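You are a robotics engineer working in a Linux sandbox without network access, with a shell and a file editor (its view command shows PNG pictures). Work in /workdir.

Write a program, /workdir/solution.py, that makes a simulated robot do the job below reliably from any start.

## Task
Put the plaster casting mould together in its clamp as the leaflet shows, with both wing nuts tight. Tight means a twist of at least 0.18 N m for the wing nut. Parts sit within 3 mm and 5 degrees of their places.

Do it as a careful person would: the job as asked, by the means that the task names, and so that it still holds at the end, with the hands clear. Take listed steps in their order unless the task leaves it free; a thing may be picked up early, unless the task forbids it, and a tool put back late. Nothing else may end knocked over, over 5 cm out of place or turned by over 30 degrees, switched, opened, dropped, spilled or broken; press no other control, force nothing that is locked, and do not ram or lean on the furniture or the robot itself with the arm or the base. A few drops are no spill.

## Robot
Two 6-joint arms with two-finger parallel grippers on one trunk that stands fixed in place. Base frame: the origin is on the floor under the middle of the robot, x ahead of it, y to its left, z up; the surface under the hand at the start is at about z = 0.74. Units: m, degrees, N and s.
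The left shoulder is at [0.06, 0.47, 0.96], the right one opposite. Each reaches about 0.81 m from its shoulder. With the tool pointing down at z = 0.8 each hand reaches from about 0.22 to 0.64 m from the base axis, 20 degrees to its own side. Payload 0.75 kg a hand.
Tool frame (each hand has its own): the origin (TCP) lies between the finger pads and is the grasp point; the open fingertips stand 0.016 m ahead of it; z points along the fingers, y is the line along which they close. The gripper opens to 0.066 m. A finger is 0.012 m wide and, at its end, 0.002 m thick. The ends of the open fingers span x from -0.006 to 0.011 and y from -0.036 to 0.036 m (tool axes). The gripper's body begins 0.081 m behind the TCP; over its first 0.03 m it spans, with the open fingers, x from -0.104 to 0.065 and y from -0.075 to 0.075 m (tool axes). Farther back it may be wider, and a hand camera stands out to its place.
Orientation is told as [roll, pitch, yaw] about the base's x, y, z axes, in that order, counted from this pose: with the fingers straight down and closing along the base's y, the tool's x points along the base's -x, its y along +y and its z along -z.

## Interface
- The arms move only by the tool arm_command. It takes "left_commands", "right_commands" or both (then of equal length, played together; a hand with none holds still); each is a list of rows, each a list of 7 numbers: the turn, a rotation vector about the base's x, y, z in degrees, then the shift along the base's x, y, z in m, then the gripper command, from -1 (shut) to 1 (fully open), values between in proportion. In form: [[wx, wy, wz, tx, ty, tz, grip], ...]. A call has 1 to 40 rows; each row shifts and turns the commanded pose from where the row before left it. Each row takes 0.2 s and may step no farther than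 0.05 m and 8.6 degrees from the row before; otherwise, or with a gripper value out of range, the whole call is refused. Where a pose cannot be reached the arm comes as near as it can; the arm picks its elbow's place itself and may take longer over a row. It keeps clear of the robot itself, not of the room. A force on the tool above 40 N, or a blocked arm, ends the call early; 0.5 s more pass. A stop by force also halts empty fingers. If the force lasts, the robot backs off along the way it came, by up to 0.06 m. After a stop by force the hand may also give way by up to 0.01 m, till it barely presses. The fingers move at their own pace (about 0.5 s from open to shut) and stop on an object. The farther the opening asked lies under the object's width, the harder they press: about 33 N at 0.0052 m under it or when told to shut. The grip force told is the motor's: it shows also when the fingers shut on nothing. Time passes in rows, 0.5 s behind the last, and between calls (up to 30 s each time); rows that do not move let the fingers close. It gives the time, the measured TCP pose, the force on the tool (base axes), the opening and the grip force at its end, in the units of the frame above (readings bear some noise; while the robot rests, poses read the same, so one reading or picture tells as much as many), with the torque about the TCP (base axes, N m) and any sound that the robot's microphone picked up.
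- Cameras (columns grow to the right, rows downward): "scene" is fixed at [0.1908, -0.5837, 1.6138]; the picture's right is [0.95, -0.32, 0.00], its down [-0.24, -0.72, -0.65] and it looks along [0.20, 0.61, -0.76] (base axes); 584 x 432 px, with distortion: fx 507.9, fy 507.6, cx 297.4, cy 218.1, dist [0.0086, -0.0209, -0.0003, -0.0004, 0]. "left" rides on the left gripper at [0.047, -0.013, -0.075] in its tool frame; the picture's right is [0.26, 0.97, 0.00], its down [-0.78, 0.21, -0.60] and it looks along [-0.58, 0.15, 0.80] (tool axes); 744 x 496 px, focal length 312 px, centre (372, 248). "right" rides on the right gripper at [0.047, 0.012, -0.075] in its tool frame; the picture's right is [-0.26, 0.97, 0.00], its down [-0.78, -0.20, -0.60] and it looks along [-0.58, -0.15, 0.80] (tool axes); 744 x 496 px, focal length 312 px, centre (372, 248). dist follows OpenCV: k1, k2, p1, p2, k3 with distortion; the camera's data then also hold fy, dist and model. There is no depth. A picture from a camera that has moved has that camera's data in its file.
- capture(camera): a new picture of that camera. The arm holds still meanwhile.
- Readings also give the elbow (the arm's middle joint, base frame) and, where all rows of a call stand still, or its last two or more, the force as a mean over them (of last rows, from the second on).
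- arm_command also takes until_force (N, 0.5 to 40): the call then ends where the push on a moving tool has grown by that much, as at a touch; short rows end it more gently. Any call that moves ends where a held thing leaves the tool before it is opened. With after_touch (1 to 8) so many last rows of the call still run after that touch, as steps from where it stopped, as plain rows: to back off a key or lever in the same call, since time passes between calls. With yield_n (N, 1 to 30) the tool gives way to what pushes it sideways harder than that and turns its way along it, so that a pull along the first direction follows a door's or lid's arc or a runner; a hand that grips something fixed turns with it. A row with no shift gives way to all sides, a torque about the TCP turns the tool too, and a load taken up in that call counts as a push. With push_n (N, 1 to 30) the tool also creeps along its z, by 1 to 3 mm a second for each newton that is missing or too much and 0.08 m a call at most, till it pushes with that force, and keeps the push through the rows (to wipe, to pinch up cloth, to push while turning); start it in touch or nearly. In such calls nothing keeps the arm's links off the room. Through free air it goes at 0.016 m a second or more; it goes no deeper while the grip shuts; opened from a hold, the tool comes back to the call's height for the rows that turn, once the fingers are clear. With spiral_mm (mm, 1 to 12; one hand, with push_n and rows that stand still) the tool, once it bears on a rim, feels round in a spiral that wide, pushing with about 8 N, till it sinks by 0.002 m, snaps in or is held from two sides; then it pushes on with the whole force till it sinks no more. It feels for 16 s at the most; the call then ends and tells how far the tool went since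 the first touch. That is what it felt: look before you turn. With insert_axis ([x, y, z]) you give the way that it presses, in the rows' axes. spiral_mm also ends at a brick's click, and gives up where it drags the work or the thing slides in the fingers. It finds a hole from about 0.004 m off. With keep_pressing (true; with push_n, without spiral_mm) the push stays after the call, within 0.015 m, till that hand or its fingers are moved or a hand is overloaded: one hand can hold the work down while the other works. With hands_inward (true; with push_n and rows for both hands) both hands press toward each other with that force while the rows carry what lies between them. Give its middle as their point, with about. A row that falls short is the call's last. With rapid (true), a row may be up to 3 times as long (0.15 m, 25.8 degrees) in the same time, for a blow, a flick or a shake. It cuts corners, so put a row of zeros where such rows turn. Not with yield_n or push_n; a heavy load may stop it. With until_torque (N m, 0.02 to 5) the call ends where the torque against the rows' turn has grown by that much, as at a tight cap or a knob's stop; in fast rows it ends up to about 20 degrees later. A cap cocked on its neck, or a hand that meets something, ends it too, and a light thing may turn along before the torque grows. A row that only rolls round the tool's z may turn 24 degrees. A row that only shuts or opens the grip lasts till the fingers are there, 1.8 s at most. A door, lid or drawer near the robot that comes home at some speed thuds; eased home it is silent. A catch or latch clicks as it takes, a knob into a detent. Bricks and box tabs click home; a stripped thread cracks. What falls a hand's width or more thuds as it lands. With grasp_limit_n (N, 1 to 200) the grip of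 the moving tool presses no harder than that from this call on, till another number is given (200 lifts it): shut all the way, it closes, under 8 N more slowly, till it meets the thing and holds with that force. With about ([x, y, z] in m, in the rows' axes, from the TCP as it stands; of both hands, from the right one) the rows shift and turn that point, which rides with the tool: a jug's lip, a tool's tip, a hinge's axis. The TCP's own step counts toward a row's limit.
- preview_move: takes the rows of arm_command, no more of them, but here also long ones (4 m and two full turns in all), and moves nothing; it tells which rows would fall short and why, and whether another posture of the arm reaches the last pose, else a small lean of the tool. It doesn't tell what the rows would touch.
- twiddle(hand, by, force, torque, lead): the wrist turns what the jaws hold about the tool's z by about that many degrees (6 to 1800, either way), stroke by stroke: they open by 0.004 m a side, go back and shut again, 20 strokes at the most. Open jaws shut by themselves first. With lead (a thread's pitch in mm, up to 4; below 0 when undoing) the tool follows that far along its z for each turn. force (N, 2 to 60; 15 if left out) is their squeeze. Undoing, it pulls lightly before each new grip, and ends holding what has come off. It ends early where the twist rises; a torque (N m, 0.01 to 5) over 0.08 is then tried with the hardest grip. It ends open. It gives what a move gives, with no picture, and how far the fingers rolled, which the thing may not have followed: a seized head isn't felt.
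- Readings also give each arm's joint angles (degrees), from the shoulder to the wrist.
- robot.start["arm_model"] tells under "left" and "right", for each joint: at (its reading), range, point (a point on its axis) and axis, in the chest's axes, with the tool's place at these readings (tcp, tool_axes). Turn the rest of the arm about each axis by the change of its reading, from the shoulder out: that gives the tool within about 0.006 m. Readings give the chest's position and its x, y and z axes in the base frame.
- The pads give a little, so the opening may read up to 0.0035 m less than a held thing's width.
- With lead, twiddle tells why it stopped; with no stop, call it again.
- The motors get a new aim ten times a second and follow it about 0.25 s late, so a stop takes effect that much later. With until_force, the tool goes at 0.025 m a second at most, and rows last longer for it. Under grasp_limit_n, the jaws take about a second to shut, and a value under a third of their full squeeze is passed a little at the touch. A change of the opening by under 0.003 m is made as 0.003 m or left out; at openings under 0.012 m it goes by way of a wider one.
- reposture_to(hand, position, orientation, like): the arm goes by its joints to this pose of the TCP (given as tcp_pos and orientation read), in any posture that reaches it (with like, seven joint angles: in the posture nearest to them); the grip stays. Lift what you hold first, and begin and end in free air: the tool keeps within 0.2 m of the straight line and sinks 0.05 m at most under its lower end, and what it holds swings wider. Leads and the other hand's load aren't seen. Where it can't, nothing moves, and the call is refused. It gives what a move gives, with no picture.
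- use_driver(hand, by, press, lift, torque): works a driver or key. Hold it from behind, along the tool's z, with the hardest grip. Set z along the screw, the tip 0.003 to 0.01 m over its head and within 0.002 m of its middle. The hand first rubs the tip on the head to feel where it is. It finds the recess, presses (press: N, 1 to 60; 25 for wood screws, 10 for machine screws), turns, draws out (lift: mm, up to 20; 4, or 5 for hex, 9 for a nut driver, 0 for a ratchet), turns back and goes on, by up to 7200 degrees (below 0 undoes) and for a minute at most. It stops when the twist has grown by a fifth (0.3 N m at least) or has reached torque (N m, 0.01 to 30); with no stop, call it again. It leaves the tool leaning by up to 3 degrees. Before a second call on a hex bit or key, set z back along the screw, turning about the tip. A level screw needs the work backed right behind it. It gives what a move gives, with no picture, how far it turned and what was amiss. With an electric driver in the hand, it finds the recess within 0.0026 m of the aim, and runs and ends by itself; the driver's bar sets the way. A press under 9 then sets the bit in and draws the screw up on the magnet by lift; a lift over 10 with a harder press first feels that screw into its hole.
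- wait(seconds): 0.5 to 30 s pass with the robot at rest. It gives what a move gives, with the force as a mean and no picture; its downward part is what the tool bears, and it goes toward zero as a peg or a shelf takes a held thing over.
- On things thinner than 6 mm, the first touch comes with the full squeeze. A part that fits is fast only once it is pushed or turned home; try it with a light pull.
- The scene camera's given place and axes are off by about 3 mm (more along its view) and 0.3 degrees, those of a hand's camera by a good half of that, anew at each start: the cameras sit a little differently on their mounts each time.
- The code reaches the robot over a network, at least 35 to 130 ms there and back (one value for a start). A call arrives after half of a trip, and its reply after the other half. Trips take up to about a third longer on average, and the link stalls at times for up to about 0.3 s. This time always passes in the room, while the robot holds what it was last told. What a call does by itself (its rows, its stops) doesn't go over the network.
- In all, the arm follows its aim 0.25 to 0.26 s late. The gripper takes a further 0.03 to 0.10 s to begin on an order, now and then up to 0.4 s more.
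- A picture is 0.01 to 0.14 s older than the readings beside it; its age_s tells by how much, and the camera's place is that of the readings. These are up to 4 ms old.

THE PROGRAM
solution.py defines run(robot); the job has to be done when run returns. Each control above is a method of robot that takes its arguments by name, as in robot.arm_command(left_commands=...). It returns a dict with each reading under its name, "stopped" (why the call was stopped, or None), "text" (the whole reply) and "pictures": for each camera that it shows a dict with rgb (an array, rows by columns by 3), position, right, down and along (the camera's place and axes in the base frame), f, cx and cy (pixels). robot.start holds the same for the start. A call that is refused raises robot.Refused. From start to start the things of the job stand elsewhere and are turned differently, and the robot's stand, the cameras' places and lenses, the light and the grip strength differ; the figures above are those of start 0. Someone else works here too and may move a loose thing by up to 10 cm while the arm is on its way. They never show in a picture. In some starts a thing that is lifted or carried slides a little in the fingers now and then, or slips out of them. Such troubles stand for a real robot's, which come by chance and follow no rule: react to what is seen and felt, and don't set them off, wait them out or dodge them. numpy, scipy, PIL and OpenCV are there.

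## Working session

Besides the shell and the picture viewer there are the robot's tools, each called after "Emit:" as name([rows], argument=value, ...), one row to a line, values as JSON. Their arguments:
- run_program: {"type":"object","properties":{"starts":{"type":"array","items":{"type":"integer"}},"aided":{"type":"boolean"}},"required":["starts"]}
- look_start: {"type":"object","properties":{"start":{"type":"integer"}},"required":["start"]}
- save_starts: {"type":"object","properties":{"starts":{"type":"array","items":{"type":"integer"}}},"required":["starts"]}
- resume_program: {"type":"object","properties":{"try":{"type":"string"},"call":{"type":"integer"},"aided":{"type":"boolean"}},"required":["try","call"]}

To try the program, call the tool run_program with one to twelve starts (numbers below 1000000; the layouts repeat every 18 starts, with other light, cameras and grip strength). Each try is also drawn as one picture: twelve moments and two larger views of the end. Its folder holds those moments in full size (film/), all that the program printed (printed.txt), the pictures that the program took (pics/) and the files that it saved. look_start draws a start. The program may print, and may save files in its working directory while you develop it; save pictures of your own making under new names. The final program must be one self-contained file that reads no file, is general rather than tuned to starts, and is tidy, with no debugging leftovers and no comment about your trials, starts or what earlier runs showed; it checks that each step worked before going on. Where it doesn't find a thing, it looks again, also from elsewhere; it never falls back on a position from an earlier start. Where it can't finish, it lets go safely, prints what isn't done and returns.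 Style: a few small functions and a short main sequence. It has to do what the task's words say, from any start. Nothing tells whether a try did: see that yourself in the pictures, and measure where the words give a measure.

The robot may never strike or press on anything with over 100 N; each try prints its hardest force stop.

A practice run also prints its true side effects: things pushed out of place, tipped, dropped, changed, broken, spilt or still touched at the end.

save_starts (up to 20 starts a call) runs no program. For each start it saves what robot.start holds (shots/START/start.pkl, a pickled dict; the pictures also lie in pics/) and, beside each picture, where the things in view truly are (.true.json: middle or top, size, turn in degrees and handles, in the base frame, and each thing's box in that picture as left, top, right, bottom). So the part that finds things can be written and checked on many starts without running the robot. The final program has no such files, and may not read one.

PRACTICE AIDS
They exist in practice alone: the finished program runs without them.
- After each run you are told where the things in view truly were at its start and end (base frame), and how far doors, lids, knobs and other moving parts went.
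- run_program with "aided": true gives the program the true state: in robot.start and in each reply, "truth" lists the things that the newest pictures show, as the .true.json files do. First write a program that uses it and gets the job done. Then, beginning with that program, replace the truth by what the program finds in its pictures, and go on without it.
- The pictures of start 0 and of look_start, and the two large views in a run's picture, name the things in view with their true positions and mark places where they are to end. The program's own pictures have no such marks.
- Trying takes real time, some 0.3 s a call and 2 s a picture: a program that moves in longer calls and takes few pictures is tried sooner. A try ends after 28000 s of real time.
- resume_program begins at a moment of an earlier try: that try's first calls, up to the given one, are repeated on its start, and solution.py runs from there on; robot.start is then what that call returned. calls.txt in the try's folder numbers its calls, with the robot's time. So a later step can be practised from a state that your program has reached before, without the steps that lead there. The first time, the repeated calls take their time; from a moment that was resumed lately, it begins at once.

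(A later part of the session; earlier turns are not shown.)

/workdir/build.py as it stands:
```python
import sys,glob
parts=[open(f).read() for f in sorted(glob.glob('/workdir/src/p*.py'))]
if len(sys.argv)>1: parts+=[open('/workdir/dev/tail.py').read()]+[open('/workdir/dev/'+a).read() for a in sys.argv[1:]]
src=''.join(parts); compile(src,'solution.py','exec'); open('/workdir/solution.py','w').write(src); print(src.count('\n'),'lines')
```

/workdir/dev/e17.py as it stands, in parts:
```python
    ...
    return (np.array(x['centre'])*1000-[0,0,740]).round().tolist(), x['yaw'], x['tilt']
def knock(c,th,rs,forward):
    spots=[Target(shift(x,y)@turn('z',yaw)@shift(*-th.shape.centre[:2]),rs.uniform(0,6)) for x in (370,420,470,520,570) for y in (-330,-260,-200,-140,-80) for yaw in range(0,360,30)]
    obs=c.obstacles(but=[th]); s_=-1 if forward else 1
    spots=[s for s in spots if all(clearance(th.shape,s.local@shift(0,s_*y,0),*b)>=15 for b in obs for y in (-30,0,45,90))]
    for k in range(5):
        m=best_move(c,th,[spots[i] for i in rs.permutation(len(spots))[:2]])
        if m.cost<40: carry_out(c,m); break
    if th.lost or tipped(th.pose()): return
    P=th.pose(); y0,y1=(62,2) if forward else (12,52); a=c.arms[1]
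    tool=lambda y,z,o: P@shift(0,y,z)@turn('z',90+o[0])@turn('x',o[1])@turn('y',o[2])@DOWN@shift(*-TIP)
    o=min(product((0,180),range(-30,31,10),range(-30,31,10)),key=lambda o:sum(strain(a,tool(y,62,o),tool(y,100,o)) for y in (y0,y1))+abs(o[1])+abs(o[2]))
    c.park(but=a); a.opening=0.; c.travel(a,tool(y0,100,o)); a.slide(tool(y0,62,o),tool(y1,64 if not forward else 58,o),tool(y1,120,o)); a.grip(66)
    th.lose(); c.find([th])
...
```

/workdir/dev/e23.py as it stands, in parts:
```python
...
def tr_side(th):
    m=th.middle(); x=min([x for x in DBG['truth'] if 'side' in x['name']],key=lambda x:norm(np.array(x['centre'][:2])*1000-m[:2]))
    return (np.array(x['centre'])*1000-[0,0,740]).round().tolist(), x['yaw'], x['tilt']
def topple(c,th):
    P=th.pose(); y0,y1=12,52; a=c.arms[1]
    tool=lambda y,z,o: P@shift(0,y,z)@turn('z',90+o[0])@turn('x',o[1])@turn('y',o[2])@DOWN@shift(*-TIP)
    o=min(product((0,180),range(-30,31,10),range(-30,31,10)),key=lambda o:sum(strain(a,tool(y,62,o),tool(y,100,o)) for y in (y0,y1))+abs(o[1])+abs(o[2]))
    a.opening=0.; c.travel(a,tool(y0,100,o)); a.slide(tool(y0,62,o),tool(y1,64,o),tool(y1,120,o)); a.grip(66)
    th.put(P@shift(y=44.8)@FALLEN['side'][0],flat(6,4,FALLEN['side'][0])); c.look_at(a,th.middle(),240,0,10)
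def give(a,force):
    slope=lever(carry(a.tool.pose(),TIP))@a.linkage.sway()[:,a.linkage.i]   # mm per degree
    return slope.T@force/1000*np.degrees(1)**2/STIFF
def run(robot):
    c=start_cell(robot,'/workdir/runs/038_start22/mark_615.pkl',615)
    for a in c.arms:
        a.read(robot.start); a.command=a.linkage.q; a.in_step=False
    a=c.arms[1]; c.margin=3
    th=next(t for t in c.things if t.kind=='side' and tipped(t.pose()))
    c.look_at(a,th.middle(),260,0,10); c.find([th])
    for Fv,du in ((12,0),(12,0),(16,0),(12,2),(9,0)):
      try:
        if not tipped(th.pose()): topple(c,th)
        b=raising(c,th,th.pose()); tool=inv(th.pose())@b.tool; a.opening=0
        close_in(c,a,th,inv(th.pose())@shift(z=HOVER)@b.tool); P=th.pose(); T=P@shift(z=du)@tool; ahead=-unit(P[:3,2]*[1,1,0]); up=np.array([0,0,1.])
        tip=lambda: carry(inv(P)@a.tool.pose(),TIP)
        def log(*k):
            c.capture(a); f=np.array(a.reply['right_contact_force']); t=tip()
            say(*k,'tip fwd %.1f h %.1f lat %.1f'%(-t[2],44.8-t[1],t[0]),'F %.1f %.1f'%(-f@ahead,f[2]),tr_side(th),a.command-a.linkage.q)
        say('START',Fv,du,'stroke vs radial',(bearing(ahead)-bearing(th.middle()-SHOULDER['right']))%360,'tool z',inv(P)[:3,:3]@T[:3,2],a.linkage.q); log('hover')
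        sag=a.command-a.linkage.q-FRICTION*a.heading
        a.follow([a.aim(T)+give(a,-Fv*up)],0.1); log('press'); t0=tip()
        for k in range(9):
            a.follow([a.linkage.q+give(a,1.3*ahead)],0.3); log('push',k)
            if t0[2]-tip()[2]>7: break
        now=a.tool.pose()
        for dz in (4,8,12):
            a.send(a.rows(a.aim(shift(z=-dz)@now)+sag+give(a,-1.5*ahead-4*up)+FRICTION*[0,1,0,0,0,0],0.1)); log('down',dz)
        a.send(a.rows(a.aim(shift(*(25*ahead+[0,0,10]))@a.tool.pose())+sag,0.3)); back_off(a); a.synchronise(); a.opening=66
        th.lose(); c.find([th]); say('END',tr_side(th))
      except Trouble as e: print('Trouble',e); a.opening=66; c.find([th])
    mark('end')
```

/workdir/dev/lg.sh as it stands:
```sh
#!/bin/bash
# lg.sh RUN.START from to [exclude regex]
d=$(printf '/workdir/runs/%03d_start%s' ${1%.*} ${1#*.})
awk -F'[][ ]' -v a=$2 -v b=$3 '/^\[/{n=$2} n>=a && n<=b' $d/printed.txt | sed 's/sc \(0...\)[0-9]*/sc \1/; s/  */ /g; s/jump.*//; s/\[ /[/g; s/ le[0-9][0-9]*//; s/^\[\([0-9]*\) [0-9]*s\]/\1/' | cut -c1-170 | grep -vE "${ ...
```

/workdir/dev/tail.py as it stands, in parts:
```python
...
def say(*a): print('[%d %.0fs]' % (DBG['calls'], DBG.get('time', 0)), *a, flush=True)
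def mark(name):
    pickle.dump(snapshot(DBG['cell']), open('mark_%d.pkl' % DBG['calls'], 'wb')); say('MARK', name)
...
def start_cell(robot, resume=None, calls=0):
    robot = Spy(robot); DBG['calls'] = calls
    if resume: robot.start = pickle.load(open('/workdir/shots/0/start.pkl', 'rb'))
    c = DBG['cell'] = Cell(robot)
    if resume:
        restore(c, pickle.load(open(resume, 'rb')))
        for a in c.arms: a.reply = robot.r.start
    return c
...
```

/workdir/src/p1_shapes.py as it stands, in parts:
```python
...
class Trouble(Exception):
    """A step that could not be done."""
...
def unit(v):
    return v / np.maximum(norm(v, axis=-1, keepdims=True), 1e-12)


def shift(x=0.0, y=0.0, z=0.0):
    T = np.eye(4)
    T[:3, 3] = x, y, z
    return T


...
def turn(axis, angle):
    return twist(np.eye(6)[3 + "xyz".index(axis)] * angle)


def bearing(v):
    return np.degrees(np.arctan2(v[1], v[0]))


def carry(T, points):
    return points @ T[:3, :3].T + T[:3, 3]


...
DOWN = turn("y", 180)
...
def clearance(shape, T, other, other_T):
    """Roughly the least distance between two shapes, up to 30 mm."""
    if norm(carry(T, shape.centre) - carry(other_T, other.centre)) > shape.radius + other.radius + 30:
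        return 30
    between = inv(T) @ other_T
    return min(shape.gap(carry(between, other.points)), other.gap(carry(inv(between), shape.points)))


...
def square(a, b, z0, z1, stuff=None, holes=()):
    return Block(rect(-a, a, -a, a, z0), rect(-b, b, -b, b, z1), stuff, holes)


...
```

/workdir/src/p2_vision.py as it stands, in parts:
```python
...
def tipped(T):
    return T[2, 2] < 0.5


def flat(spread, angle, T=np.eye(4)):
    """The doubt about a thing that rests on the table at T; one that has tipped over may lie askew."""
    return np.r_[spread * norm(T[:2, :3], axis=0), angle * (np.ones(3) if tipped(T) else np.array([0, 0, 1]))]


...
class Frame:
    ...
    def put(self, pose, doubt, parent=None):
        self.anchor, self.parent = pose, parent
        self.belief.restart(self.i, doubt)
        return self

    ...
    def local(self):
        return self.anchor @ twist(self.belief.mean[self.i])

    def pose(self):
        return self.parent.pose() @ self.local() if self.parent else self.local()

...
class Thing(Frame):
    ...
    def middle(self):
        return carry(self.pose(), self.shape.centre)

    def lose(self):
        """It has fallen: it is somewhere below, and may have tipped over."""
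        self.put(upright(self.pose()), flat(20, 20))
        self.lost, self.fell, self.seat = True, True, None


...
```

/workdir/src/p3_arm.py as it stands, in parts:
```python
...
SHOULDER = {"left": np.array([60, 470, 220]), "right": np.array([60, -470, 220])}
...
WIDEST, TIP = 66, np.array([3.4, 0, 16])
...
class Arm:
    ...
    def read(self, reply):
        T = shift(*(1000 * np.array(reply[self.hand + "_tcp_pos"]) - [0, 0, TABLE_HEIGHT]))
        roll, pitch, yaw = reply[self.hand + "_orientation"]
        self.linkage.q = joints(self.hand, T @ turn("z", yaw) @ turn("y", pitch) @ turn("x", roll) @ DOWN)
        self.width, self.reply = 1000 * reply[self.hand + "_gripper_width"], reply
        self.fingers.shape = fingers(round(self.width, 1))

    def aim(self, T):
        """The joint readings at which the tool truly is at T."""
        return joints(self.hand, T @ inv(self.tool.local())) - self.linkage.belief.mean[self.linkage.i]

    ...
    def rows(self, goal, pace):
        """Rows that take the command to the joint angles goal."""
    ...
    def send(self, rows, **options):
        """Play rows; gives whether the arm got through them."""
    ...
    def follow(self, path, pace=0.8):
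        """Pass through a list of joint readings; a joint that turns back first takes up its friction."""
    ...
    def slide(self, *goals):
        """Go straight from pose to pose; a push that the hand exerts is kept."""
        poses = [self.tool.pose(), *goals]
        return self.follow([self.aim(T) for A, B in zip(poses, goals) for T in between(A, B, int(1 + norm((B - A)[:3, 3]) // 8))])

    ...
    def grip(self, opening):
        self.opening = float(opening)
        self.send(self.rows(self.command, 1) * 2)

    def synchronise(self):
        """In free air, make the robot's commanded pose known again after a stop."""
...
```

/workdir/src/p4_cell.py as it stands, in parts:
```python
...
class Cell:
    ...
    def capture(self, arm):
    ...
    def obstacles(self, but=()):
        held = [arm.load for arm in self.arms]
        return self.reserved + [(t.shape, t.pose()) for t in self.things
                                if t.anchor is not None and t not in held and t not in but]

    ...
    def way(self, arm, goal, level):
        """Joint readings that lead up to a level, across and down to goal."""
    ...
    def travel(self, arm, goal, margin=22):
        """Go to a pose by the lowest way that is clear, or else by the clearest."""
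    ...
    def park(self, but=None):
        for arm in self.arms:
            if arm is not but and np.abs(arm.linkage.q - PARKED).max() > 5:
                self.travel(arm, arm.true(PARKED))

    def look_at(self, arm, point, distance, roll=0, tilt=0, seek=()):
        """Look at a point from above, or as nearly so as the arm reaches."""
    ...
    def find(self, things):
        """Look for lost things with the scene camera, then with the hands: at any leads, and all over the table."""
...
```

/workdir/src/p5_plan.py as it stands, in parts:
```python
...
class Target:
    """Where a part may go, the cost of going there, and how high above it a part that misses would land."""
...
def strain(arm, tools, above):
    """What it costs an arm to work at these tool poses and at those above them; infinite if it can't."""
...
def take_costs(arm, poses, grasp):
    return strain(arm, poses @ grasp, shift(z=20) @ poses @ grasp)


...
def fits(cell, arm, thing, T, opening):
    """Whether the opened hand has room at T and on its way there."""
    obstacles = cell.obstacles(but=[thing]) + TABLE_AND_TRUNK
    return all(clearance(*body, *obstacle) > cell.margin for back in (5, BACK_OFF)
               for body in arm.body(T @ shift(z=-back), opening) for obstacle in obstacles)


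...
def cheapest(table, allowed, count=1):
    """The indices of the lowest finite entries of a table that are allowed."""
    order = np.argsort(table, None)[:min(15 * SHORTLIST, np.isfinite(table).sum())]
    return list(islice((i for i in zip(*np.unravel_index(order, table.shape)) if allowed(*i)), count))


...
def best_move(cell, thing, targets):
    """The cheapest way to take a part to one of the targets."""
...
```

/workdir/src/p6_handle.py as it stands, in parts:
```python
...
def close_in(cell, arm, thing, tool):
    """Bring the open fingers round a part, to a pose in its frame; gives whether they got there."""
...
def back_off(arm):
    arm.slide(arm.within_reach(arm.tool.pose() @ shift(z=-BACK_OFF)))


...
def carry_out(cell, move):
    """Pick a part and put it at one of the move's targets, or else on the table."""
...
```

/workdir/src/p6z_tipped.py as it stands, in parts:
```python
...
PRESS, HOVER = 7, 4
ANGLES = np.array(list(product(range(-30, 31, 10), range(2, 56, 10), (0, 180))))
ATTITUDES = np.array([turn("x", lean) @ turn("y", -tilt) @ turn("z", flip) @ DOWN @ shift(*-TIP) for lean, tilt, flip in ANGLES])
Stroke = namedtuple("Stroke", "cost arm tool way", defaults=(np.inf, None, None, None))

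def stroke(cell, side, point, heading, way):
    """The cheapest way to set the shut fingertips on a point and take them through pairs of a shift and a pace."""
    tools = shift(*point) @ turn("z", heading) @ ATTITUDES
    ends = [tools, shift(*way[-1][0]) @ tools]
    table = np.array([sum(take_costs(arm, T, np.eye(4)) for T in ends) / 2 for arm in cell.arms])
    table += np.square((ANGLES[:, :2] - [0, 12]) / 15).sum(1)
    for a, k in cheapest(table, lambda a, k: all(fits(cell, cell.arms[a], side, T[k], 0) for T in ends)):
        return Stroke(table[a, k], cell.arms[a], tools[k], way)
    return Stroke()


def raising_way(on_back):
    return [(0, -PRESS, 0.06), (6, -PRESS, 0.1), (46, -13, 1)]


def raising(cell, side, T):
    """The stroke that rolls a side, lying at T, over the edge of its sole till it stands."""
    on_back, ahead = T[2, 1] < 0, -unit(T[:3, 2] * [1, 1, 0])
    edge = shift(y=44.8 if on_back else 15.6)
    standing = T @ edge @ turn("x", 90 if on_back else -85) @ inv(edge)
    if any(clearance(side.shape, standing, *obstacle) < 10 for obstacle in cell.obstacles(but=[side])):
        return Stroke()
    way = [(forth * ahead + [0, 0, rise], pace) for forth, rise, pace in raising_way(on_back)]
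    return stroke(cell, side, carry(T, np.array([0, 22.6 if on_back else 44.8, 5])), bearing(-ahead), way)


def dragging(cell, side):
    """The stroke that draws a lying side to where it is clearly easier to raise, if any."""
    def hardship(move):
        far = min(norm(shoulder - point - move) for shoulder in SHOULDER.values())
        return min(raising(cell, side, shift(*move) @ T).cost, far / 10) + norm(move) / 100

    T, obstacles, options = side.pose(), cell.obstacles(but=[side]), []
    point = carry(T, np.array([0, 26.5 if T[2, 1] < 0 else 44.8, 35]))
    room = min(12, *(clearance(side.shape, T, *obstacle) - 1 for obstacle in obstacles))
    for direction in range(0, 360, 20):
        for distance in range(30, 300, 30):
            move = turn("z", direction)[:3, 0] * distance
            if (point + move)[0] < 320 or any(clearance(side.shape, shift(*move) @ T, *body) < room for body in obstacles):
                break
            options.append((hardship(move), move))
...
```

```bash
cd /workdir/dev; ./lg.sh 47.22 0 785 'look|settle|MARK' | sed 's/) \[.*/)/' | cut -c1-120
```

```text
623 START 12 0 stroke vs radial 207.8321439152457 tool z [-0. 1. 0.] [8.6 17.7 127.5 3.2 33.7 -35. ]
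624 hover tip fwd -3.7 h 25.3 lat 0.3 F 0.7 1.1 ([402.0, -396.0, 15.0], 130.0, 90)
626 press tip fwd -2.6 h 22.8 lat -0.2 F 0.1 18.9 ([402.0, -396.0, 15.0], 130.0, 90)
628 push 0 tip fwd -2.9 h 22.7 lat -0.1 F -1.7 20.1 ([402.0, -396.0, 15.0], 130.0, 90)
630 push 1 tip fwd -2.8 h 22.6 lat -0.1 F 0.5 19.5 ([402.0, -396.0, 15.0], 130.0, 90)
632 push 2 tip fwd 0.7 h 22.5 lat 0.2 F -1.5 20.4 ([400.0, -398.0, 20.0], 130.0, 81)
634 push 3 tip fwd 0.9 h 22.4 lat 0.2 F 1.8 20.7 ([400.0, -398.0, 20.0], 130.0, 81)
636 push 4 tip fwd 1.3 h 22.4 lat 0.3 F 1.6 21.3 ([399.0, -398.0, 20.0], 130.0, 80)
638 push 5 tip fwd 1.5 h 22.4 lat 0.2 F 2.7 21.0 ([399.0, -398.0, 21.0], 130.0, 79)
640 push 6 tip fwd 1.5 h 22.1 lat -0.0 F 3.7 23.1 ([399.0, -398.0, 21.0], 130.0, 79)
642 push 7 tip fwd 1.8 h 22.1 lat 0.0 F 2.3 25.1 ([399.0, -399.0, 21.0], 130.0, 79)
644 push 8 tip fwd 1.9 h 22.1 lat -0.1 F 6.8 23.8 ([399.0, -399.0, 21.0], 130.0, 78)
646 down 4 tip fwd -1.6 h 22.7 lat 0.3 F -3.0 21.3 ([401.0, -397.0, 16.0], 130.0, 88)
648 down 8 tip fwd -2.5 h 22.5 lat 0.2 F -5.8 28.5 ([402.0, -397.0, 15.0], 130.0, 90)
649 STOPPED stopped in row 1 (right hand): the force on the tool passed its limit at 40 N (the readings are from after t
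650 down 12 tip fwd -3.6 h 24.0 lat 1.2 F -0.7 0.9 ([403.0, -397.0, 15.0], 131.0, 90)
657 END ([403.0, -397.0, 15.0], 131.0, 90)
664 START 12 0 stroke vs radial 208.80909628798088 tool z [-0. 1. 0.] [8.8 17.9 126.6 2.1 35. -34.6]
665 hover tip fwd -3.8 h 26.5 lat -0.3 F 0.1 2.1 ([403.0, -397.0, 15.0], 131.0, 90)
667 press tip fwd -2.6 h 22.4 lat -0.6 F -3.7 19.6 ([403.0, -397.0, 15.0], 131.0, 90)
669 push 0 tip fwd -2.7 h 22.4 lat -0.7 F -1.3 17.8 ([403.0, -397.0, 15.0], 131.0, 90)
671 push 1 tip fwd -2.2 h 22.3 lat -0.8 F 1.0 17.7 ([403.0, -397.0, 15.0], 131.0, 89)
673 push 2 tip fwd -1.6 h 22.1 lat -0.8 F 1.4 18.4 ([403.0, -397.0, 16.0], 131.0, 87)
675 push 3 tip fwd 0.3 h 22.0 lat -0.6 F 1.6 17.8 ([402.0, -398.0, 19.0], 131.0, 82)
677 push 4 tip fwd 1.2 h 21.8 lat -0.6 F 1.2 17.3 ([401.0, -399.0, 20.0], 131.0, 81)
679 push 5 tip fwd 1.7 h 21.9 lat -0.6 F 2.1 18.8 ([401.0, -399.0, 20.0], 131.0, 80)
681 push 6 tip fwd 1.8 h 22.1 lat -0.6 F 1.2 20.1 ([401.0, -399.0, 21.0], 131.0, 79)
683 push 7 tip fwd 1.8 h 22.1 lat -0.7 F 4.0 18.9 ([401.0, -399.0, 21.0], 131.0, 79)
685 push 8 tip fwd 3.7 h 22.1 lat -0.5 F 3.3 20.5 ([399.0, -400.0, 23.0], 131.0, 74)
687 down 4 tip fwd 0.2 h 22.3 lat -0.4 F -3.8 15.2 ([402.0, -398.0, 18.0], 131.0, 84)
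689 down 8 tip fwd -2.4 h 22.2 lat -0.4 F -4.8 24.0 ([403.0, -397.0, 15.0], 131.0, 90)
691 down 12 tip fwd -2.5 h 22.2 lat -0.2 F -9.6 34.8 ([403.0, -397.0, 15.0], 131.0, 90)
697 END ([396.0, -401.0, 15.0], 132.0, 90)
705 START 16 0 stroke vs radial 210.1261668250854 tool z [0. 1. 0.] [8.2 17.3 128.1 2. 34.2 -36.7]
706 hover tip fwd -4.3 h 25.1 lat -0.0 F -0.3 1.8 ([396.0, -401.0, 15.0], 132.0, 90)
708 press tip fwd -2.5 h 22.4 lat -0.7 F -0.9 18.6 ([396.0, -401.0, 15.0], 132.0, 90)
710 push 0 tip fwd -2.5 h 22.4 lat -0.8 F 0.3 19.3 ([396.0, -401.0, 15.0], 132.0, 90)
712 push 1 tip fwd -2.5 h 22.4 lat -0.8 F 2.7 17.9 ([396.0, -401.0, 15.0], 132.0, 90)
714 push 2 tip fwd -0.1 h 22.3 lat -0.7 F -0.6 19.6 ([395.0, -402.0, 18.0], 132.0, 84)
716 push 3 tip fwd 0.7 h 22.1 lat -0.7 F 2.2 21.3 ([394.0, -403.0, 19.0], 132.0, 82)
718 push 4 tip fwd 1.1 h 22.0 lat -0.6 F 3.0 22.5 ([394.0, -403.0, 20.0], 132.0, 81)
720 push 5 tip fwd 1.4 h 22.0 lat -0.7 F 1.6 20.9 ([394.0, -403.0, 20.0], 132.0, 80)
722 push 6 tip fwd 2.0 h 22.1 lat -0.7 F 3.3 22.5 ([393.0, -403.0, 21.0], 132.0, 78)
724 push 7 tip fwd 2.2 h 22.1 lat -0.7 F 7.0 21.8 ([393.0, -404.0, 21.0], 132.0, 78)
726 push 8 tip fwd 2.6 h 22.1 lat -0.8 F 6.4 24.1 ([393.0, -404.0, 22.0], 132.0, 77)
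728 down 4 tip fwd -0.5 h 22.3 lat -0.6 F -2.4 13.8 ([395.0, -402.0, 17.0], 132.0, 86)
730 down 8 tip fwd -2.3 h 22.1 lat -0.4 F -5.1 23.6 ([396.0, -401.0, 15.0], 132.0, 90)
732 down 12 tip fwd -2.4 h 22.0 lat -0.2 F -9.0 34.6 ([396.0, -401.0, 15.0], 132.0, 90)
738 END ([393.0, -404.0, 15.0], 132.0, 90)
744 START 12 2 stroke vs radial 210.35547476075095 tool z [0. 1. 0.] [8.2 16.9 128.8 1.1 33.7 -36.1]
745 hover tip fwd -5.0 h 25.6 lat 0.8 F 0.9 0.8 ([393.0, -404.0, 15.0], 132.0, 90)
747 press tip fwd -4.0 h 22.4 lat -0.5 F -2.1 15.6 ([393.0, -404.0, 15.0], 132.0, 90)
749 push 0 tip fwd -4.0 h 22.4 lat -0.5 F -0.9 17.8 ([393.0, -404.0, 15.0], 132.0, 90)
751 push 1 tip fwd -3.9 h 22.4 lat -0.5 F -0.0 18.5 ([393.0, -404.0, 15.0], 132.0, 90)
753 push 2 tip fwd -2.7 h 22.2 lat -0.2 F -0.9 20.2 ([392.0, -404.0, 17.0], 132.0, 86)
755 push 3 tip fwd -2.8 h 22.1 lat -0.2 F 1.8 20.5 ([392.0, -404.0, 17.0], 132.0, 86)
757 push 4 tip fwd -0.9 h 22.0 lat -0.2 F -0.4 22.7 ([391.0, -405.0, 19.0], 132.0, 82)
759 push 5 tip fwd -1.0 h 21.8 lat -0.2 F 2.4 21.7 ([391.0, -405.0, 20.0], 132.0, 81)
761 push 6 tip fwd -0.9 h 21.7 lat -0.2 F 5.3 21.8 ([391.0, -406.0, 20.0], 132.0, 81)
763 push 7 tip fwd -0.6 h 21.8 lat -0.2 F 3.9 21.7 ([391.0, -406.0, 20.0], 132.0, 80)
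765 push 8 tip fwd -0.5 h 21.8 lat -0.2 F 7.2 23.1 ([391.0, -406.0, 20.0], 132.0, 80)
767 down 4 tip fwd -3.9 h 22.2 lat 0.0 F -3.2 18.3 ([393.0, -404.0, 15.0], 132.0, 90)
769 down 8 tip fwd -4.0 h 22.2 lat 0.3 F -6.7 29.0 ([393.0, -404.0, 15.0], 132.0, 90)
770 STOPPED stopped in row 1 (right hand): the force on the tool passed its limit at 40 N (the readings are from after t
771 down 12 tip fwd -4.5 h 23.1 lat 0.2 F -3.1 1.7 ([393.0, -404.0, 15.0], 132.0, 90)
778 END ([393.0, -404.0, 15.0], 132.0, 90)
785 START 9 0 stroke vs radial 210.36164843943482 tool z [0. 1. 0.] [8. 16.5 128.7 1.6 34.2 -36.1]
```

```bash
cd /workdir/dev; python - <<'EOF'
s=open('e23.py').read()
s=s.replace("def run(robot):","""ATTITUDES = np.array([turn("x", lean) @ turn("y", -tilt) @ turn("z", flip+90) @ DOWN @ shift(*-TIP) for lean, tilt, flip in ANGLES])
def run(robot):""")
s=s.replace("((12,0),(12,0),(16,0),(12,2),(9,0))","((8,0),(8,0),(8,2),(5,0),(11,0))").replace("tr_side(th),a.command-a.linkage.q)","tr_side(th)[::2])")
s=s.replace("for dz in (4,8,12):","for dz in (4,8,12) if t0[2]-tip()[2]>7 else ():").replace("range(9)","range(11)").replace("-1.5*ahead-4*up","0*ahead-2*up")
s=s.replace("    mark('end')","    mark('end'); print(' '*2500)")
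open('e23.py','w').write(s)
EOF
cd ..; python build.py e23.py
```

```text
1825 lines
```

Emit:
resume_program(try="038_start22", call=615, aided=true)

```text
start 22: the program ran to its end; ended at 2462 s after 197 calls; force stops 0; side effects: none; picture: runs/048_start22/film.png
truly, at the start (base frame, m): mould foot middle [0.351, 0.371, 0.754], turned -149.0 degrees; mould side middle [0.571, -0.103, 0.775], turned 55.0 degrees; mould side middle [0.397, 0.222, 0.775], turned -6.0 degrees; mould side middle [0.486, 0.025, 0.775], turned 168.0 degrees; mould side middle [0.385, -0.091, 0.775], turned 62.0 degrees; pouring collar middle [0.39, 0.63, 0.751], turned -61.0 degrees; clamp bar middle [0.683, 0.358, 0.746], turned 83.0 degrees; wing nut middle [0.692, 0.111, 0.75], turned 162.0 degrees; wing nut middle [0.405, 0.107, 0.75], turned 135.0 degrees
truly, at the end (base frame, m): mould foot middle [0.535, 0.249, 0.772], turned -180.0 degrees; mould side middle [0.571, -0.103, 0.775], turned 55.0 degrees; mould side middle [0.535, 0.279, 0.807], turned 180.0 degrees; mould side middle [0.565, 0.249, 0.807], turned 90.0 degrees; mould side middle [0.396, -0.4, 0.755], turned 131.0 degrees; pouring collar middle [0.39, 0.63, 0.751], turned -61.0 degrees; clamp bar middle [0.683, 0.358, 0.746], turned 83.0 degrees; wing nut middle [0.319, 0.002, 0.75], turned -148.0 degrees; wing nut middle [0.405, 0.107, 0.75], turned 135.0 degrees
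```

```bash
cd /workdir/dev; ./lg.sh 48.22 0 1785 'look|settle|MARK' | cut -c1-120 | sed 's/tip fwd//; s/\.0,/,/g; s/\.0]/]/'
```

```text
625 START 8 0 stroke vs radial 207.8394723965959 tool z [-0. 1. 0.] [7.7 17.7 126.8 3.4 34.9 53.9]
626 hover  -6.2 h 27.4 lat 1.1 F -0.5 -3.9 ([402, -396, 15], 90)
628 press  -7.4 h 23.0 lat 2.2 F 1.2 9.9 ([402, -396, 15], 90)
630 push 0  -7.4 h 23.3 lat 2.0 F 3.3 12.4 ([402, -396, 15], 90)
632 push 1  -7.3 h 23.3 lat 1.9 F 3.6 10.8 ([402, -396, 15], 90)
634 push 2  -7.3 h 23.3 lat 1.9 F 6.5 11.9 ([402, -396, 15], 90)
636 push 3  -6.1 h 23.2 lat 2.3 F 2.9 15.3 ([401, -397, 16], 87)
638 push 4  -6.0 h 23.2 lat 2.3 F 6.9 15.1 ([401, -397, 17], 87)
640 push 5  -5.1 h 23.4 lat 2.0 F 7.0 15.8 ([400, -397, 18], 85)
642 push 6  -2.0 h 23.3 lat 2.1 F 5.0 19.4 ([399, -399, 21], 78)
644 push 7  -1.5 h 23.8 lat 2.4 F 6.2 21.3 ([398, -399, 22], 76)
646 push 8  4.0 h 23.1 lat 2.4 F 0.8 25.1 ([394, -403, 28], 63)
648 down 4  9.8 h 14.5 lat 1.9 F -2.5 0.3 ([402, -394, 15], 90)
650 down 8  7.5 h 13.8 lat 3.3 F -3.4 2.1 ([402, -394, 15], 90)
652 down 12  7.4 h 10.3 lat 3.5 F -2.5 2.3 ([402, -394, 15], 90)
658 END ([402, -394, 15], 133, 90)
665 START 8 0 stroke vs radial 210.383970483312 tool z [-0. 1. 0.] [8.6 18. 126. 1.9 36.2 53. ]
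666 hover  -5.0 h 28.4 lat 0.2 F 2.1 -4.1 ([402, -394, 15], 90)
668 press  -4.9 h 22.9 lat 0.7 F -2.1 16.0 ([402, -394, 15], 90)
670 push 0  -4.8 h 22.9 lat 0.7 F -0.1 15.6 ([402, -394, 15], 90)
672 push 1  -4.6 h 22.9 lat 0.6 F 1.3 14.0 ([401, -394, 15], 89)
674 push 2  -4.4 h 23.0 lat 0.6 F 2.5 15.3 ([401, -394, 15], 89)
676 push 3  -4.5 h 22.9 lat 0.5 F 5.9 16.5 ([401, -394, 15], 89)
678 push 4  -2.9 h 23.0 lat 0.5 F 2.2 18.7 ([401, -395, 17], 86)
680 push 5  -2.4 h 23.0 lat 0.5 F 4.2 18.8 ([400, -395, 18], 85)
682 push 6  -2.3 h 23.0 lat 0.4 F 5.7 18.1 ([400, -395, 18], 84)
684 push 7  0.7 h 22.8 lat 0.5 F 3.0 22.1 ([398, -397, 22], 77)
686 push 8  16.5 h 13.6 lat -1.8 F 0.2 4.1 ([385, -408, 36], 38)
688 down 4  15.5 h 9.3 lat -1.2 F 0.6 2.2 ([402, -392, 15], 90)
690 down 8  15.4 h 5.2 lat -1.2 F 1.1 1.8 ([402, -392, 15], 90)
692 down 12  15.7 h 1.1 lat -1.1 F 0.3 2.8 ([402, -392, 15], 90)
698 END ([402, -392, 15], 133, 90)
704 START 8 2 stroke vs radial 210.14094962322457 tool z [-0. 1. 0.] [8.9 18.4 126. 1.7 35.8 54.1]
705 hover  -4.5 h 24.5 lat -0.3 F -0.5 1.7 ([402, -392, 15], 90)
707 press  -4.7 h 22.8 lat -0.5 F -2.3 9.4 ([402, -392, 15], 90)
709 push 0  -4.7 h 22.7 lat -0.4 F -1.9 12.3 ([402, -392, 15], 90)
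711 push 1  -4.5 h 22.7 lat -0.2 F 0.2 12.1 ([402, -392, 15], 90)
713 push 2  -4.5 h 22.7 lat -0.2 F 1.3 14.8 ([402, -392, 15], 90)
715 push 3  -3.8 h 22.7 lat -0.2 F 1.9 14.6 ([401, -393, 16], 88)
717 push 4  -3.7 h 22.9 lat 0.0 F 5.6 13.3 ([401, -393, 16], 88)
719 push 5  -3.2 h 22.9 lat 0.0 F 4.4 15.3 ([401, -393, 16], 87)
721 push 6  -1.5 h 23.0 lat -0.2 F 4.9 16.8 ([400, -394, 19], 83)
723 push 7  2.3 h 22.7 lat -0.1 F 2.6 16.5 ([398, -396, 24], 74)
725 push 8  15.2 h 14.7 lat -0.7 F -0.5 3.1 ([387, -406, 36], 40)
727 down 4  16.1 h 10.8 lat -1.6 F -2.4 2.0 ([403, -392, 15], 90)
729 down 8  15.6 h 6.0 lat -1.3 F -2.8 2.4 ([403, -392, 15], 90)
731 down 12  15.2 h 3.6 lat -0.9 F -2.4 1.3 ([403, -392, 15], 90)
737 END ([403, -392, 15], 132, 90)
743 START 5 0 stroke vs radial 209.19051936398435 tool z [-0. 1. 0.] [9.4 18.3 125.4 1. 36.4 55.2]
744 hover  -6.8 h 27.8 lat 0.6 F -0.6 2.1 ([403, -392, 15], 90)
746 press  -5.4 h 22.7 lat -0.1 F -0.9 9.6 ([403, -392, 15], 90)
748 push 0  -5.5 h 22.6 lat -0.1 F 0.8 10.6 ([403, -392, 15], 90)
750 push 1  -5.4 h 22.6 lat -0.1 F 2.0 10.5 ([403, -392, 15], 90)
752 push 2  -5.4 h 22.5 lat -0.2 F 4.1 11.0 ([403, -392, 15], 90)
754 push 3  -5.2 h 22.6 lat -0.2 F 3.2 11.9 ([403, -392, 15], 90)
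756 push 4  -4.1 h 22.4 lat -0.1 F 3.8 15.7 ([403, -392, 16], 87)
758 push 5  -2.1 h 22.8 lat -0.2 F 2.0 19.1 ([401, -393, 19], 82)
760 push 6  -1.4 h 22.9 lat -0.1 F 4.0 16.5 ([401, -394, 20], 80)
762 push 7  2.0 h 22.6 lat -0.1 F 3.4 17.3 ([399, -396, 24], 72)
764 down 4  -2.5 h 22.9 lat 0.0 F -1.6 16.6 ([402, -393, 18], 84)
766 down 8  -5.2 h 22.3 lat -0.0 F -3.6 22.3 ([403, -392, 15], 90)
768 down 12  -5.3 h 22.2 lat 0.2 F -5.1 30.1 ([403, -392, 15], 90)
774 END ([400, -395, 15], 132, 90)
779 START 11 0 stroke vs radial 209.06340126767685 tool z [-0. 1. 0.] [8.7 18. 126.3 1. 35.8 55. ]
780 hover  -5.0 h 26.3 lat 1.3 F -3.1 2.3 ([400, -395, 15], 90)
782 press  -6.0 h 22.5 lat 1.4 F -1.0 14.1 ([400, -395, 15], 90)
784 push 0  -6.1 h 22.4 lat 1.4 F 0.8 14.8 ([400, -395, 15], 90)
786 push 1  -6.0 h 22.5 lat 1.3 F 1.4 12.4 ([400, -395, 15], 90)
788 push 2  -5.9 h 22.5 lat 1.3 F 3.2 14.3 ([400, -395, 15], 90)
790 push 3  -4.6 h 22.6 lat 1.3 F 2.6 14.7 ([399, -395, 16], 87)
792 push 4  -3.6 h 22.8 lat 1.5 F 3.6 14.5 ([399, -396, 18], 85)
794 push 5  -3.5 h 22.8 lat 1.5 F 5.9 15.0 ([399, -396, 18], 84)
796 push 6  -3.3 h 22.8 lat 1.5 F 4.5 17.1 ([399, -396, 18], 84)
798 push 7  -0.9 h 22.7 lat 1.2 F 3.8 21.6 ([397, -398, 21], 78)
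800 push 8  1.6 h 22.6 lat 1.4 F 4.6 24.9 ([395, -399, 24], 72)
802 down 4  -3.6 h 22.8 lat 1.5 F -0.0 11.7 ([399, -396, 17], 85)
804 down 8  -5.6 h 22.1 lat 1.5 F -3.1 20.3 ([400, -395, 15], 90)
806 down 12  -5.7 h 22.0 lat 1.7 F -7.2 31.4 ([400, -395, 15], 90)
812 END ([396, -400, 15], 131, 90)
 
```

```bash
cd /workdir/dev; python - <<'EOF'
s=open('e23.py').read()
s=s[:s.index("def run(robot):")]+'''
def flick(c,th,name):
    b=raising(c,th,th.pose()); a=b.arm
    if not a: raise Trouble('no stroke')
    tool=inv(th.pose())@b.tool; a.opening=0
    close_in(c,a,th,inv(th.pose())@shift(z=HOVER)@b.tool); P=th.pose(); T=P@tool; ahead=-unit(P[:3,2]*[1,1,0]); up=np.array([0,0,1.])
    tip=lambda: (lambda t:np.array([-t[2],44.8-t[1]]))(carry(inv(P)@a.tool.pose(),TIP))
    Fv,mode,fwd,down,pace=name; back=P[2,1]<0
    a.follow([a.aim(T)+give(a,-Fv*up)],0.1); t0=tip(); k=0
    if mode=='cl':
        for k in range(12):
            a.follow([a.linkage.q+give(a,(1.3+2*(k==0))*ahead)],0.3)
            if tip()[0]-t0[0]>3: break
    else: a.follow([a.linkage.q+give(a,mode*ahead)],0.1)
    t1=tip(); now=a.tool.pose(); f=np.array(a.reply['right_contact_force'])
    a.follow([a.aim(shift(*(fwd*ahead-down*up))@now)],pace); t2=tip(); c.capture(None); mid=tr_side(th)[2]
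    a.send(a.rows(a.aim(shift(*(25*ahead+[0,0,20]))@a.tool.pose()),0.3)); back_off(a); a.synchronise(); a.opening=66
    th.lose(); c.look_at(a,th.middle()+20*ahead,240,0,10,seek=['side']); c.find([th])
    say('RESULT',name,'back' if back else 'ridge','dir %.0f'%((bearing(ahead)-bearing(P[:3,3]-SHOULDER[a.hand]))%360),'r %.0f'%norm((P[:3,3]-SHOULDER[a.hand])[:2]),'lean %.0f'%np.degrees(np.arcsin(-T[:3,2]@ahead)),t0,k,t1,'F %.0f %.0f'%(-f@ahead,f[2]),t2,mid,'->',tr_side(th)[2], 'LOST' if th.lost else 'UP' if not tipped(th.pose()) else 'same' if (th.pose()[2,1]<0)==back else 'OVER')
def run(robot):
    c=start_cell(robot,'/workdir/runs/038_start22/mark_615.pkl',615)
    for a in c.arms:
        a.read(robot.start); a.command=a.linkage.q; a.in_step=False
    a=c.arms[1]; c.margin=3
    th=next(t for t in c.things if t.kind=='side' and tipped(t.pose()))
    c.look_at(a,th.middle(),260,0,10); c.find([th])
    for name in [(7,'cl',10,7,1),(7,'cl',18,9,1),(7,'cl',30,11,1),(7,6,16,9,1),(7,6,32,10,1)]*2:
      try:
        if not tipped(th.pose()): topple(c,th)
        flick(c,th,name)
      except Trouble as e: print('Trouble',e); a.opening=66; c.find([th])
    mark('end'); print(' '*2500)
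'''
open('e24.py','w').write(s)
EOF
cd ..; python build.py e24.py
```

```text
1828 lines
```

Emit:
resume_program(try="038_start22", call=615, aided=true)

```text
start 22: the program ran to its end; ended at 2489 s after 181 calls; force stops 0; side effects: none; picture: runs/049_start22/film.png
truly, at the start (base frame, m): mould foot middle [0.351, 0.371, 0.754], turned -149.0 degrees; mould side middle [0.571, -0.103, 0.775], turned 55.0 degrees; mould side middle [0.397, 0.222, 0.775], turned -6.0 degrees; mould side middle [0.486, 0.025, 0.775], turned 168.0 degrees; mould side middle [0.385, -0.091, 0.775], turned 62.0 degrees; pouring collar middle [0.39, 0.63, 0.751], turned -61.0 degrees; clamp bar middle [0.683, 0.358, 0.746], turned 83.0 degrees; wing nut middle [0.692, 0.111, 0.75], turned 162.0 degrees; wing nut middle [0.405, 0.107, 0.75], turned 135.0 degrees
truly, at the end (base frame, m): mould foot middle [0.535, 0.249, 0.772], turned -180.0 degrees; mould side middle [0.571, -0.103, 0.775], turned 55.0 degrees; mould side middle [0.535, 0.279, 0.807], turned 180.0 degrees; mould side middle [0.565, 0.249, 0.807], turned 90.0 degrees; mould side middle [0.39, -0.402, 0.755], turned 140.0 degrees; pouring collar middle [0.39, 0.63, 0.751], turned -61.0 degrees; clamp bar middle [0.683, 0.358, 0.746], turned 83.0 degrees; wing nut middle [0.319, 0.002, 0.75], turned -148.0 degrees; wing nut middle [0.405, 0.107, 0.75], turned 135.0 degrees
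```

```bash
cd /workdir/dev; ./lg.sh 49.22 0 1785 'look|settle|MARK' | cut -c1-170
```

```text
638 RESULT (7, 'cl', 10, 7, 1) back dir 211 r 325 lean 2 [-6.7 23.1] 5 [-3.1 23.4] F 7 19 [-2.9 23.1] 82 -> 90 same
658 RESULT (7, 'cl', 18, 9, 1) back dir 211 r 322 lean 2 [-4.2 22.9] 4 [-0.6 23.3] F 6 16 [24.7 14.1] 88 -> 90 same
675 RESULT (7, 'cl', 30, 11, 1) back dir 212 r 321 lean 2 [-4.1 22.7] 3 [-0.5 22.9] F 5 14 [36. 10.] 90 -> 90 same
689 RESULT (7, 6, 16, 9, 1) back dir 212 r 320 lean 2 [-3.8 22.5] 0 [-2. 23.] F 4 16 [14.2 18.2] 29 -> 90 same
705 RESULT (7, 6, 32, 10, 1) back dir 211 r 319 lean 1 [-4.4 22.3] 0 [-4.4 22.3] F 5 15 [32.6 11.8] 84 -> 90 same
723 RESULT (7, 'cl', 10, 7, 1) back dir 211 r 317 lean 1 [-5.1 22.2] 4 [-1.5 22.7] F 5 14 [13. 18.6] 26 -> 90 same
741 RESULT (7, 'cl', 18, 9, 1) back dir 213 r 319 lean 1 [-3.3 22.9] 4 [1.3 22.9] F 2 18 [28.2 7.8] 87 -> 90 same
760 RESULT (7, 'cl', 30, 11, 1) back dir 215 r 317 lean 1 [-3.8 22.3] 3 [0.3 22.6] F 2 19 [35.7 9.3] 89 -> 90 same
776 RESULT (7, 6, 16, 9, 1) back dir 216 r 315 lean 11 [-6.4 23.9] 0 [-6.4 23.8] F 5 14 [4.6 22.9] 46 -> 0 UP
796 RESULT (7, 6, 32, 10, 1) back dir 222 r 317 lean 12 [-5.9 22.2] 0 [-3.7 22.2] F 3 11 [32.3 13.2] 89 -> 90 same
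 
```

```bash
cd /workdir/dev; python - <<'EOF'
s=open('e24.py').read()
k=open('e17.py').read(); k=k[k.index('def knock'):k.index('def arc')]
s=s.replace('ATTITUDES = np','ANGLES = np.array(list(product(range(-30, 31, 10), range(12, 56, 10), (0, 180))))\nATTITUDES = np')
s=s.replace("Fv,mode,fwd,down,pace=name","Fv,mode,path=name").replace("a.follow([a.aim(shift(*(fwd*ahead-down*up))@now)],pace)","a.follow([a.aim(shift(*(fwd*ahead-down*up))@now) for fwd,down,_ in path],[p[2] for p in path])")
s=s.replace("a.send(a.rows(a.aim(shift(*(25*ahead+[0,0,20]))@a.tool.pose()),0.3))","a.send(a.rows(a.aim(shift(*(12*ahead+[0,0,12]))@a.tool.pose()),0.3))")
s=s[:s.index('def run(robot)')]+k+'''
def stroke(cell, side, point, heading, way):
    tools = shift(*point) @ turn("z", heading) @ ATTITUDES
    ends = [tools, shift(*way[-1][0]) @ tools]
    table = np.array([sum(take_costs(arm, T, np.eye(4)) for T in ends) / 2 for arm in cell.arms])
    table += np.square((ANGLES[:, :2] - [0, 22]) / 12).sum(1)
    for a, k in cheapest(table, lambda a, k: all(fits(cell, cell.arms[a], side, T[k], 0) for T in ends)):
        return Stroke(table[a, k], cell.arms[a], tools[k], way)
    return Stroke()
def raising_way(b): return [(25,-8,1)]
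def knock2(c,th,rs,forward):
    spots=[Target(shift(x,y)@turn('z',yaw)@shift(*-th.shape.centre[:2]),rs.uniform(0,6)) for x in (370,420,470,520,570) for y in (-400,-330,-260,-200,-140) for yaw in range(0,360,30)]
    obs=c.obstacles(but=[th]); s_=-1 if forward else 1; c.margin=3
    lie=(shift(y=15.6)@turn('x',85)@shift(y=-15.6)) if forward else shift(y=44.8)@turn('x',-90)@shift(y=-44.8)
    spots=[spots[i] for i in rs.permutation(len(spots))[:60]]
    spots=[s for s in spots if all(clearance(th.shape,s.local@shift(0,s_*y,0),*b)>=15 for b in obs for y in (-30,0,45,90)) and raising(c,th,s.local@lie).cost<12]
    for k in range(len(spots)):
        m=best_move(c,th,spots[k:k+1])
        if m.cost<20: carry_out(c,m); break
    if th.lost or tipped(th.pose()): return
    P=th.pose(); y0,y1=(62,2) if forward else (12,52); a=c.arms[1]
    tool=lambda y,z,o: P@shift(0,y,z)@turn('z',90+o[0])@turn('x',o[1])@turn('y',o[2])@DOWN@shift(*-TIP)
    o=min(product((0,180),range(-30,31,10),range(-30,31,10)),key=lambda o:sum(strain(a,tool(y,62,o),tool(y,100,o)) for y in (y0,y1))+abs(o[1])+abs(o[2]))
    c.park(but=a); a.opening=0.; c.travel(a,tool(y0,100,o)); a.slide(tool(y0,62,o),tool(y1,64 if not forward else 58,o),tool(y1,120,o)); a.grip(66)
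    th.put(P@lie,flat(6,4,lie)); c.look_at(a,th.middle(),240,0,10); c.find([th])
def run(robot):
    c=start_cell(robot,'/workdir/runs/038_start22/mark_615.pkl',615)
    for a in c.arms:
        a.read(robot.start); a.command=a.linkage.q; a.in_step=False
    a=c.arms[1]; c.margin=3; rs=np.random.default_rng(5); n=0
    th=next(t for t in c.things if t.kind=='side' and tipped(t.pose()))
    c.look_at(a,th.middle(),260,0,10); c.find([th])
    for name in [(7,6,[(16,10,1)]),(7,5,[(16,9,1),(20,15,1)]),(7,4,[(20,14,0.12)]),(7,4,[(18,13,1)])]*6:
      try:
        if th.lost: break
        if not tipped(th.pose()): n+=1; knock2(c,th,rs,n%4==0)
        c.margin=3
        if tipped(th.pose()): flick(c,th,name)
      except Trouble as e: print('Trouble',e); a.opening=66; c.find([th])
    mark('end'); print(' '*2500)
'''
open('e25.py','w').write(s)
EOF
cd ..; python build.py e25.py
```

```text
1869 lines
```

Emit:
resume_program(try="038_start22", call=615, aided=true)

```text
start 22: the program crashed; ended at 3053 s after 339 calls; force stops 7, the hardest at 55 N; side effects: mould side3 broken; picture: runs/050_start22/film.png
truly, at the start (base frame, m): mould foot middle [0.351, 0.371, 0.754], turned -149.0 degrees; mould side middle [0.571, -0.103, 0.775], turned 55.0 degrees; mould side middle [0.397, 0.222, 0.775], turned -6.0 degrees; mould side middle [0.486, 0.025, 0.775], turned 168.0 degrees; mould side middle [0.385, -0.091, 0.775], turned 62.0 degrees; pouring collar middle [0.39, 0.63, 0.751], turned -61.0 degrees; clamp bar middle [0.683, 0.358, 0.746], turned 83.0 degrees; wing nut middle [0.692, 0.111, 0.75], turned 162.0 degrees; wing nut middle [0.405, 0.107, 0.75], turned 135.0 degrees
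truly, at the end (base frame, m): mould foot middle [0.535, 0.249, 0.772], turned -180.0 degrees; mould side middle [0.571, -0.103, 0.775], turned 55.0 degrees; mould side middle [0.535, 0.279, 0.807], turned 180.0 degrees; mould side middle [0.565, 0.249, 0.807], turned 90.0 degrees; pouring collar middle [0.39, 0.63, 0.751], turned -61.0 degrees; clamp bar middle [0.683, 0.358, 0.746], turned 83.0 degrees; wing nut middle [0.319, 0.002, 0.75], turned -148.0 degrees; wing nut middle [0.405, 0.107, 0.75], turned 135.0 degrees; potter rib middle [0.94, -0.271, 0.743], turned -113.0 degrees
? si94 si97 nu70 nu58 jump [ 1.4 -1.1 -0.4  0.   0.1 -0.2] 5.9s
[943 3018s] look 77 left cl99 le79 fo68 ba99 si95 si? si100 jump [-0.9  0.2 -0.7  0.   0.   0. ] 1.5s
[945 3025s] look 78 left cl86 le79 fo89 co98 ba91 si? si100 si92 nu96 jump [ 1.3 -1.4 -0.1 -0.1  0.   0. ] 4.8s
[947 3033s] look 79 left cl89 le79 fo67 ba95 si? si98 si84 jump [-0.3  0.4 -0.3  0.1 -0.1 -0.1] 3.0s
[949 3039s] look 80 left cl78 le79 fo94 co100 si? si53 jump [ 0.2 -0.7  0.5  0.1  0.2 -0.1] 0.5s
[951 3043s] look 81 left le79 ba97 si? jump [-1.   0.7 -1.  -0.   0.   0. ] 0.3s
[954 3053s] look 82 right le79 si? jump [ 0.1  0.3  0.4 -0.1  0.   0. ] 6.6s
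Traceback (most recent call last):
  File "solution.py", line 1867, in run
    if tipped(th.pose()): flick(c,th,name)
                          ~~~~~^^^^^^^^^^^
  File "solution.py", line 1816, in flick
    say('RESULT',name,'back' if back else 'ridge','dir %.0f'%((bearing(ahead)-bearing(P[:3,3]-SHOULDER[a.hand]))%360),'r %.0f'%norm((P[:3,3]-SHOULDER[a.hand])[:2]),'lean %.0f'%np.degrees(np.arcsin(-T[:3,2]@ahead)),t0,k,t1,'F %.0f %.0f'%(-f@ahead,f[2]),t2,mid,'->',tr_side(th)[2], 'LOST' if th.lost else 'UP' if not tipped(th.pose()) else 'same' if (th.pose()[2,1]<0)==back else 'OVER')
                                                                                                                                                                                                                                                                        ~~~~~~~^^^^
  File "solution.py", line 1785, in tr_side
    m=th.middle(); x=min([x for x in DBG['truth'] if 'side' in x['name']],key=lambda x:norm(np.array(x['centre'][:2])*1000-m[:2]))
  File "solution.py", line 295, in middle
    return carry(self.pose(), self.shape.centre)
                 ~~~~~~~~~^^
  File "solution.py", line 278, in pose
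    return self.parent.pose() @ self.local() if self.parent else self.local()
                                                                 ~~~~~~~~~~^^
  File "solution.py", line 275, in local
    return self.anchor @ twist(self.belief.mean[self.i])
           ~~~~~~~~~~~~^~~~~~~~~~~~~~~~~~~~~~~~~~~~~~~~~
ValueError: matmul: Input operand 0 does not have enough dimensions (has 0, gufunc core with signature (n?,k),(k,m?)->(n?,m?) requires 1)
```

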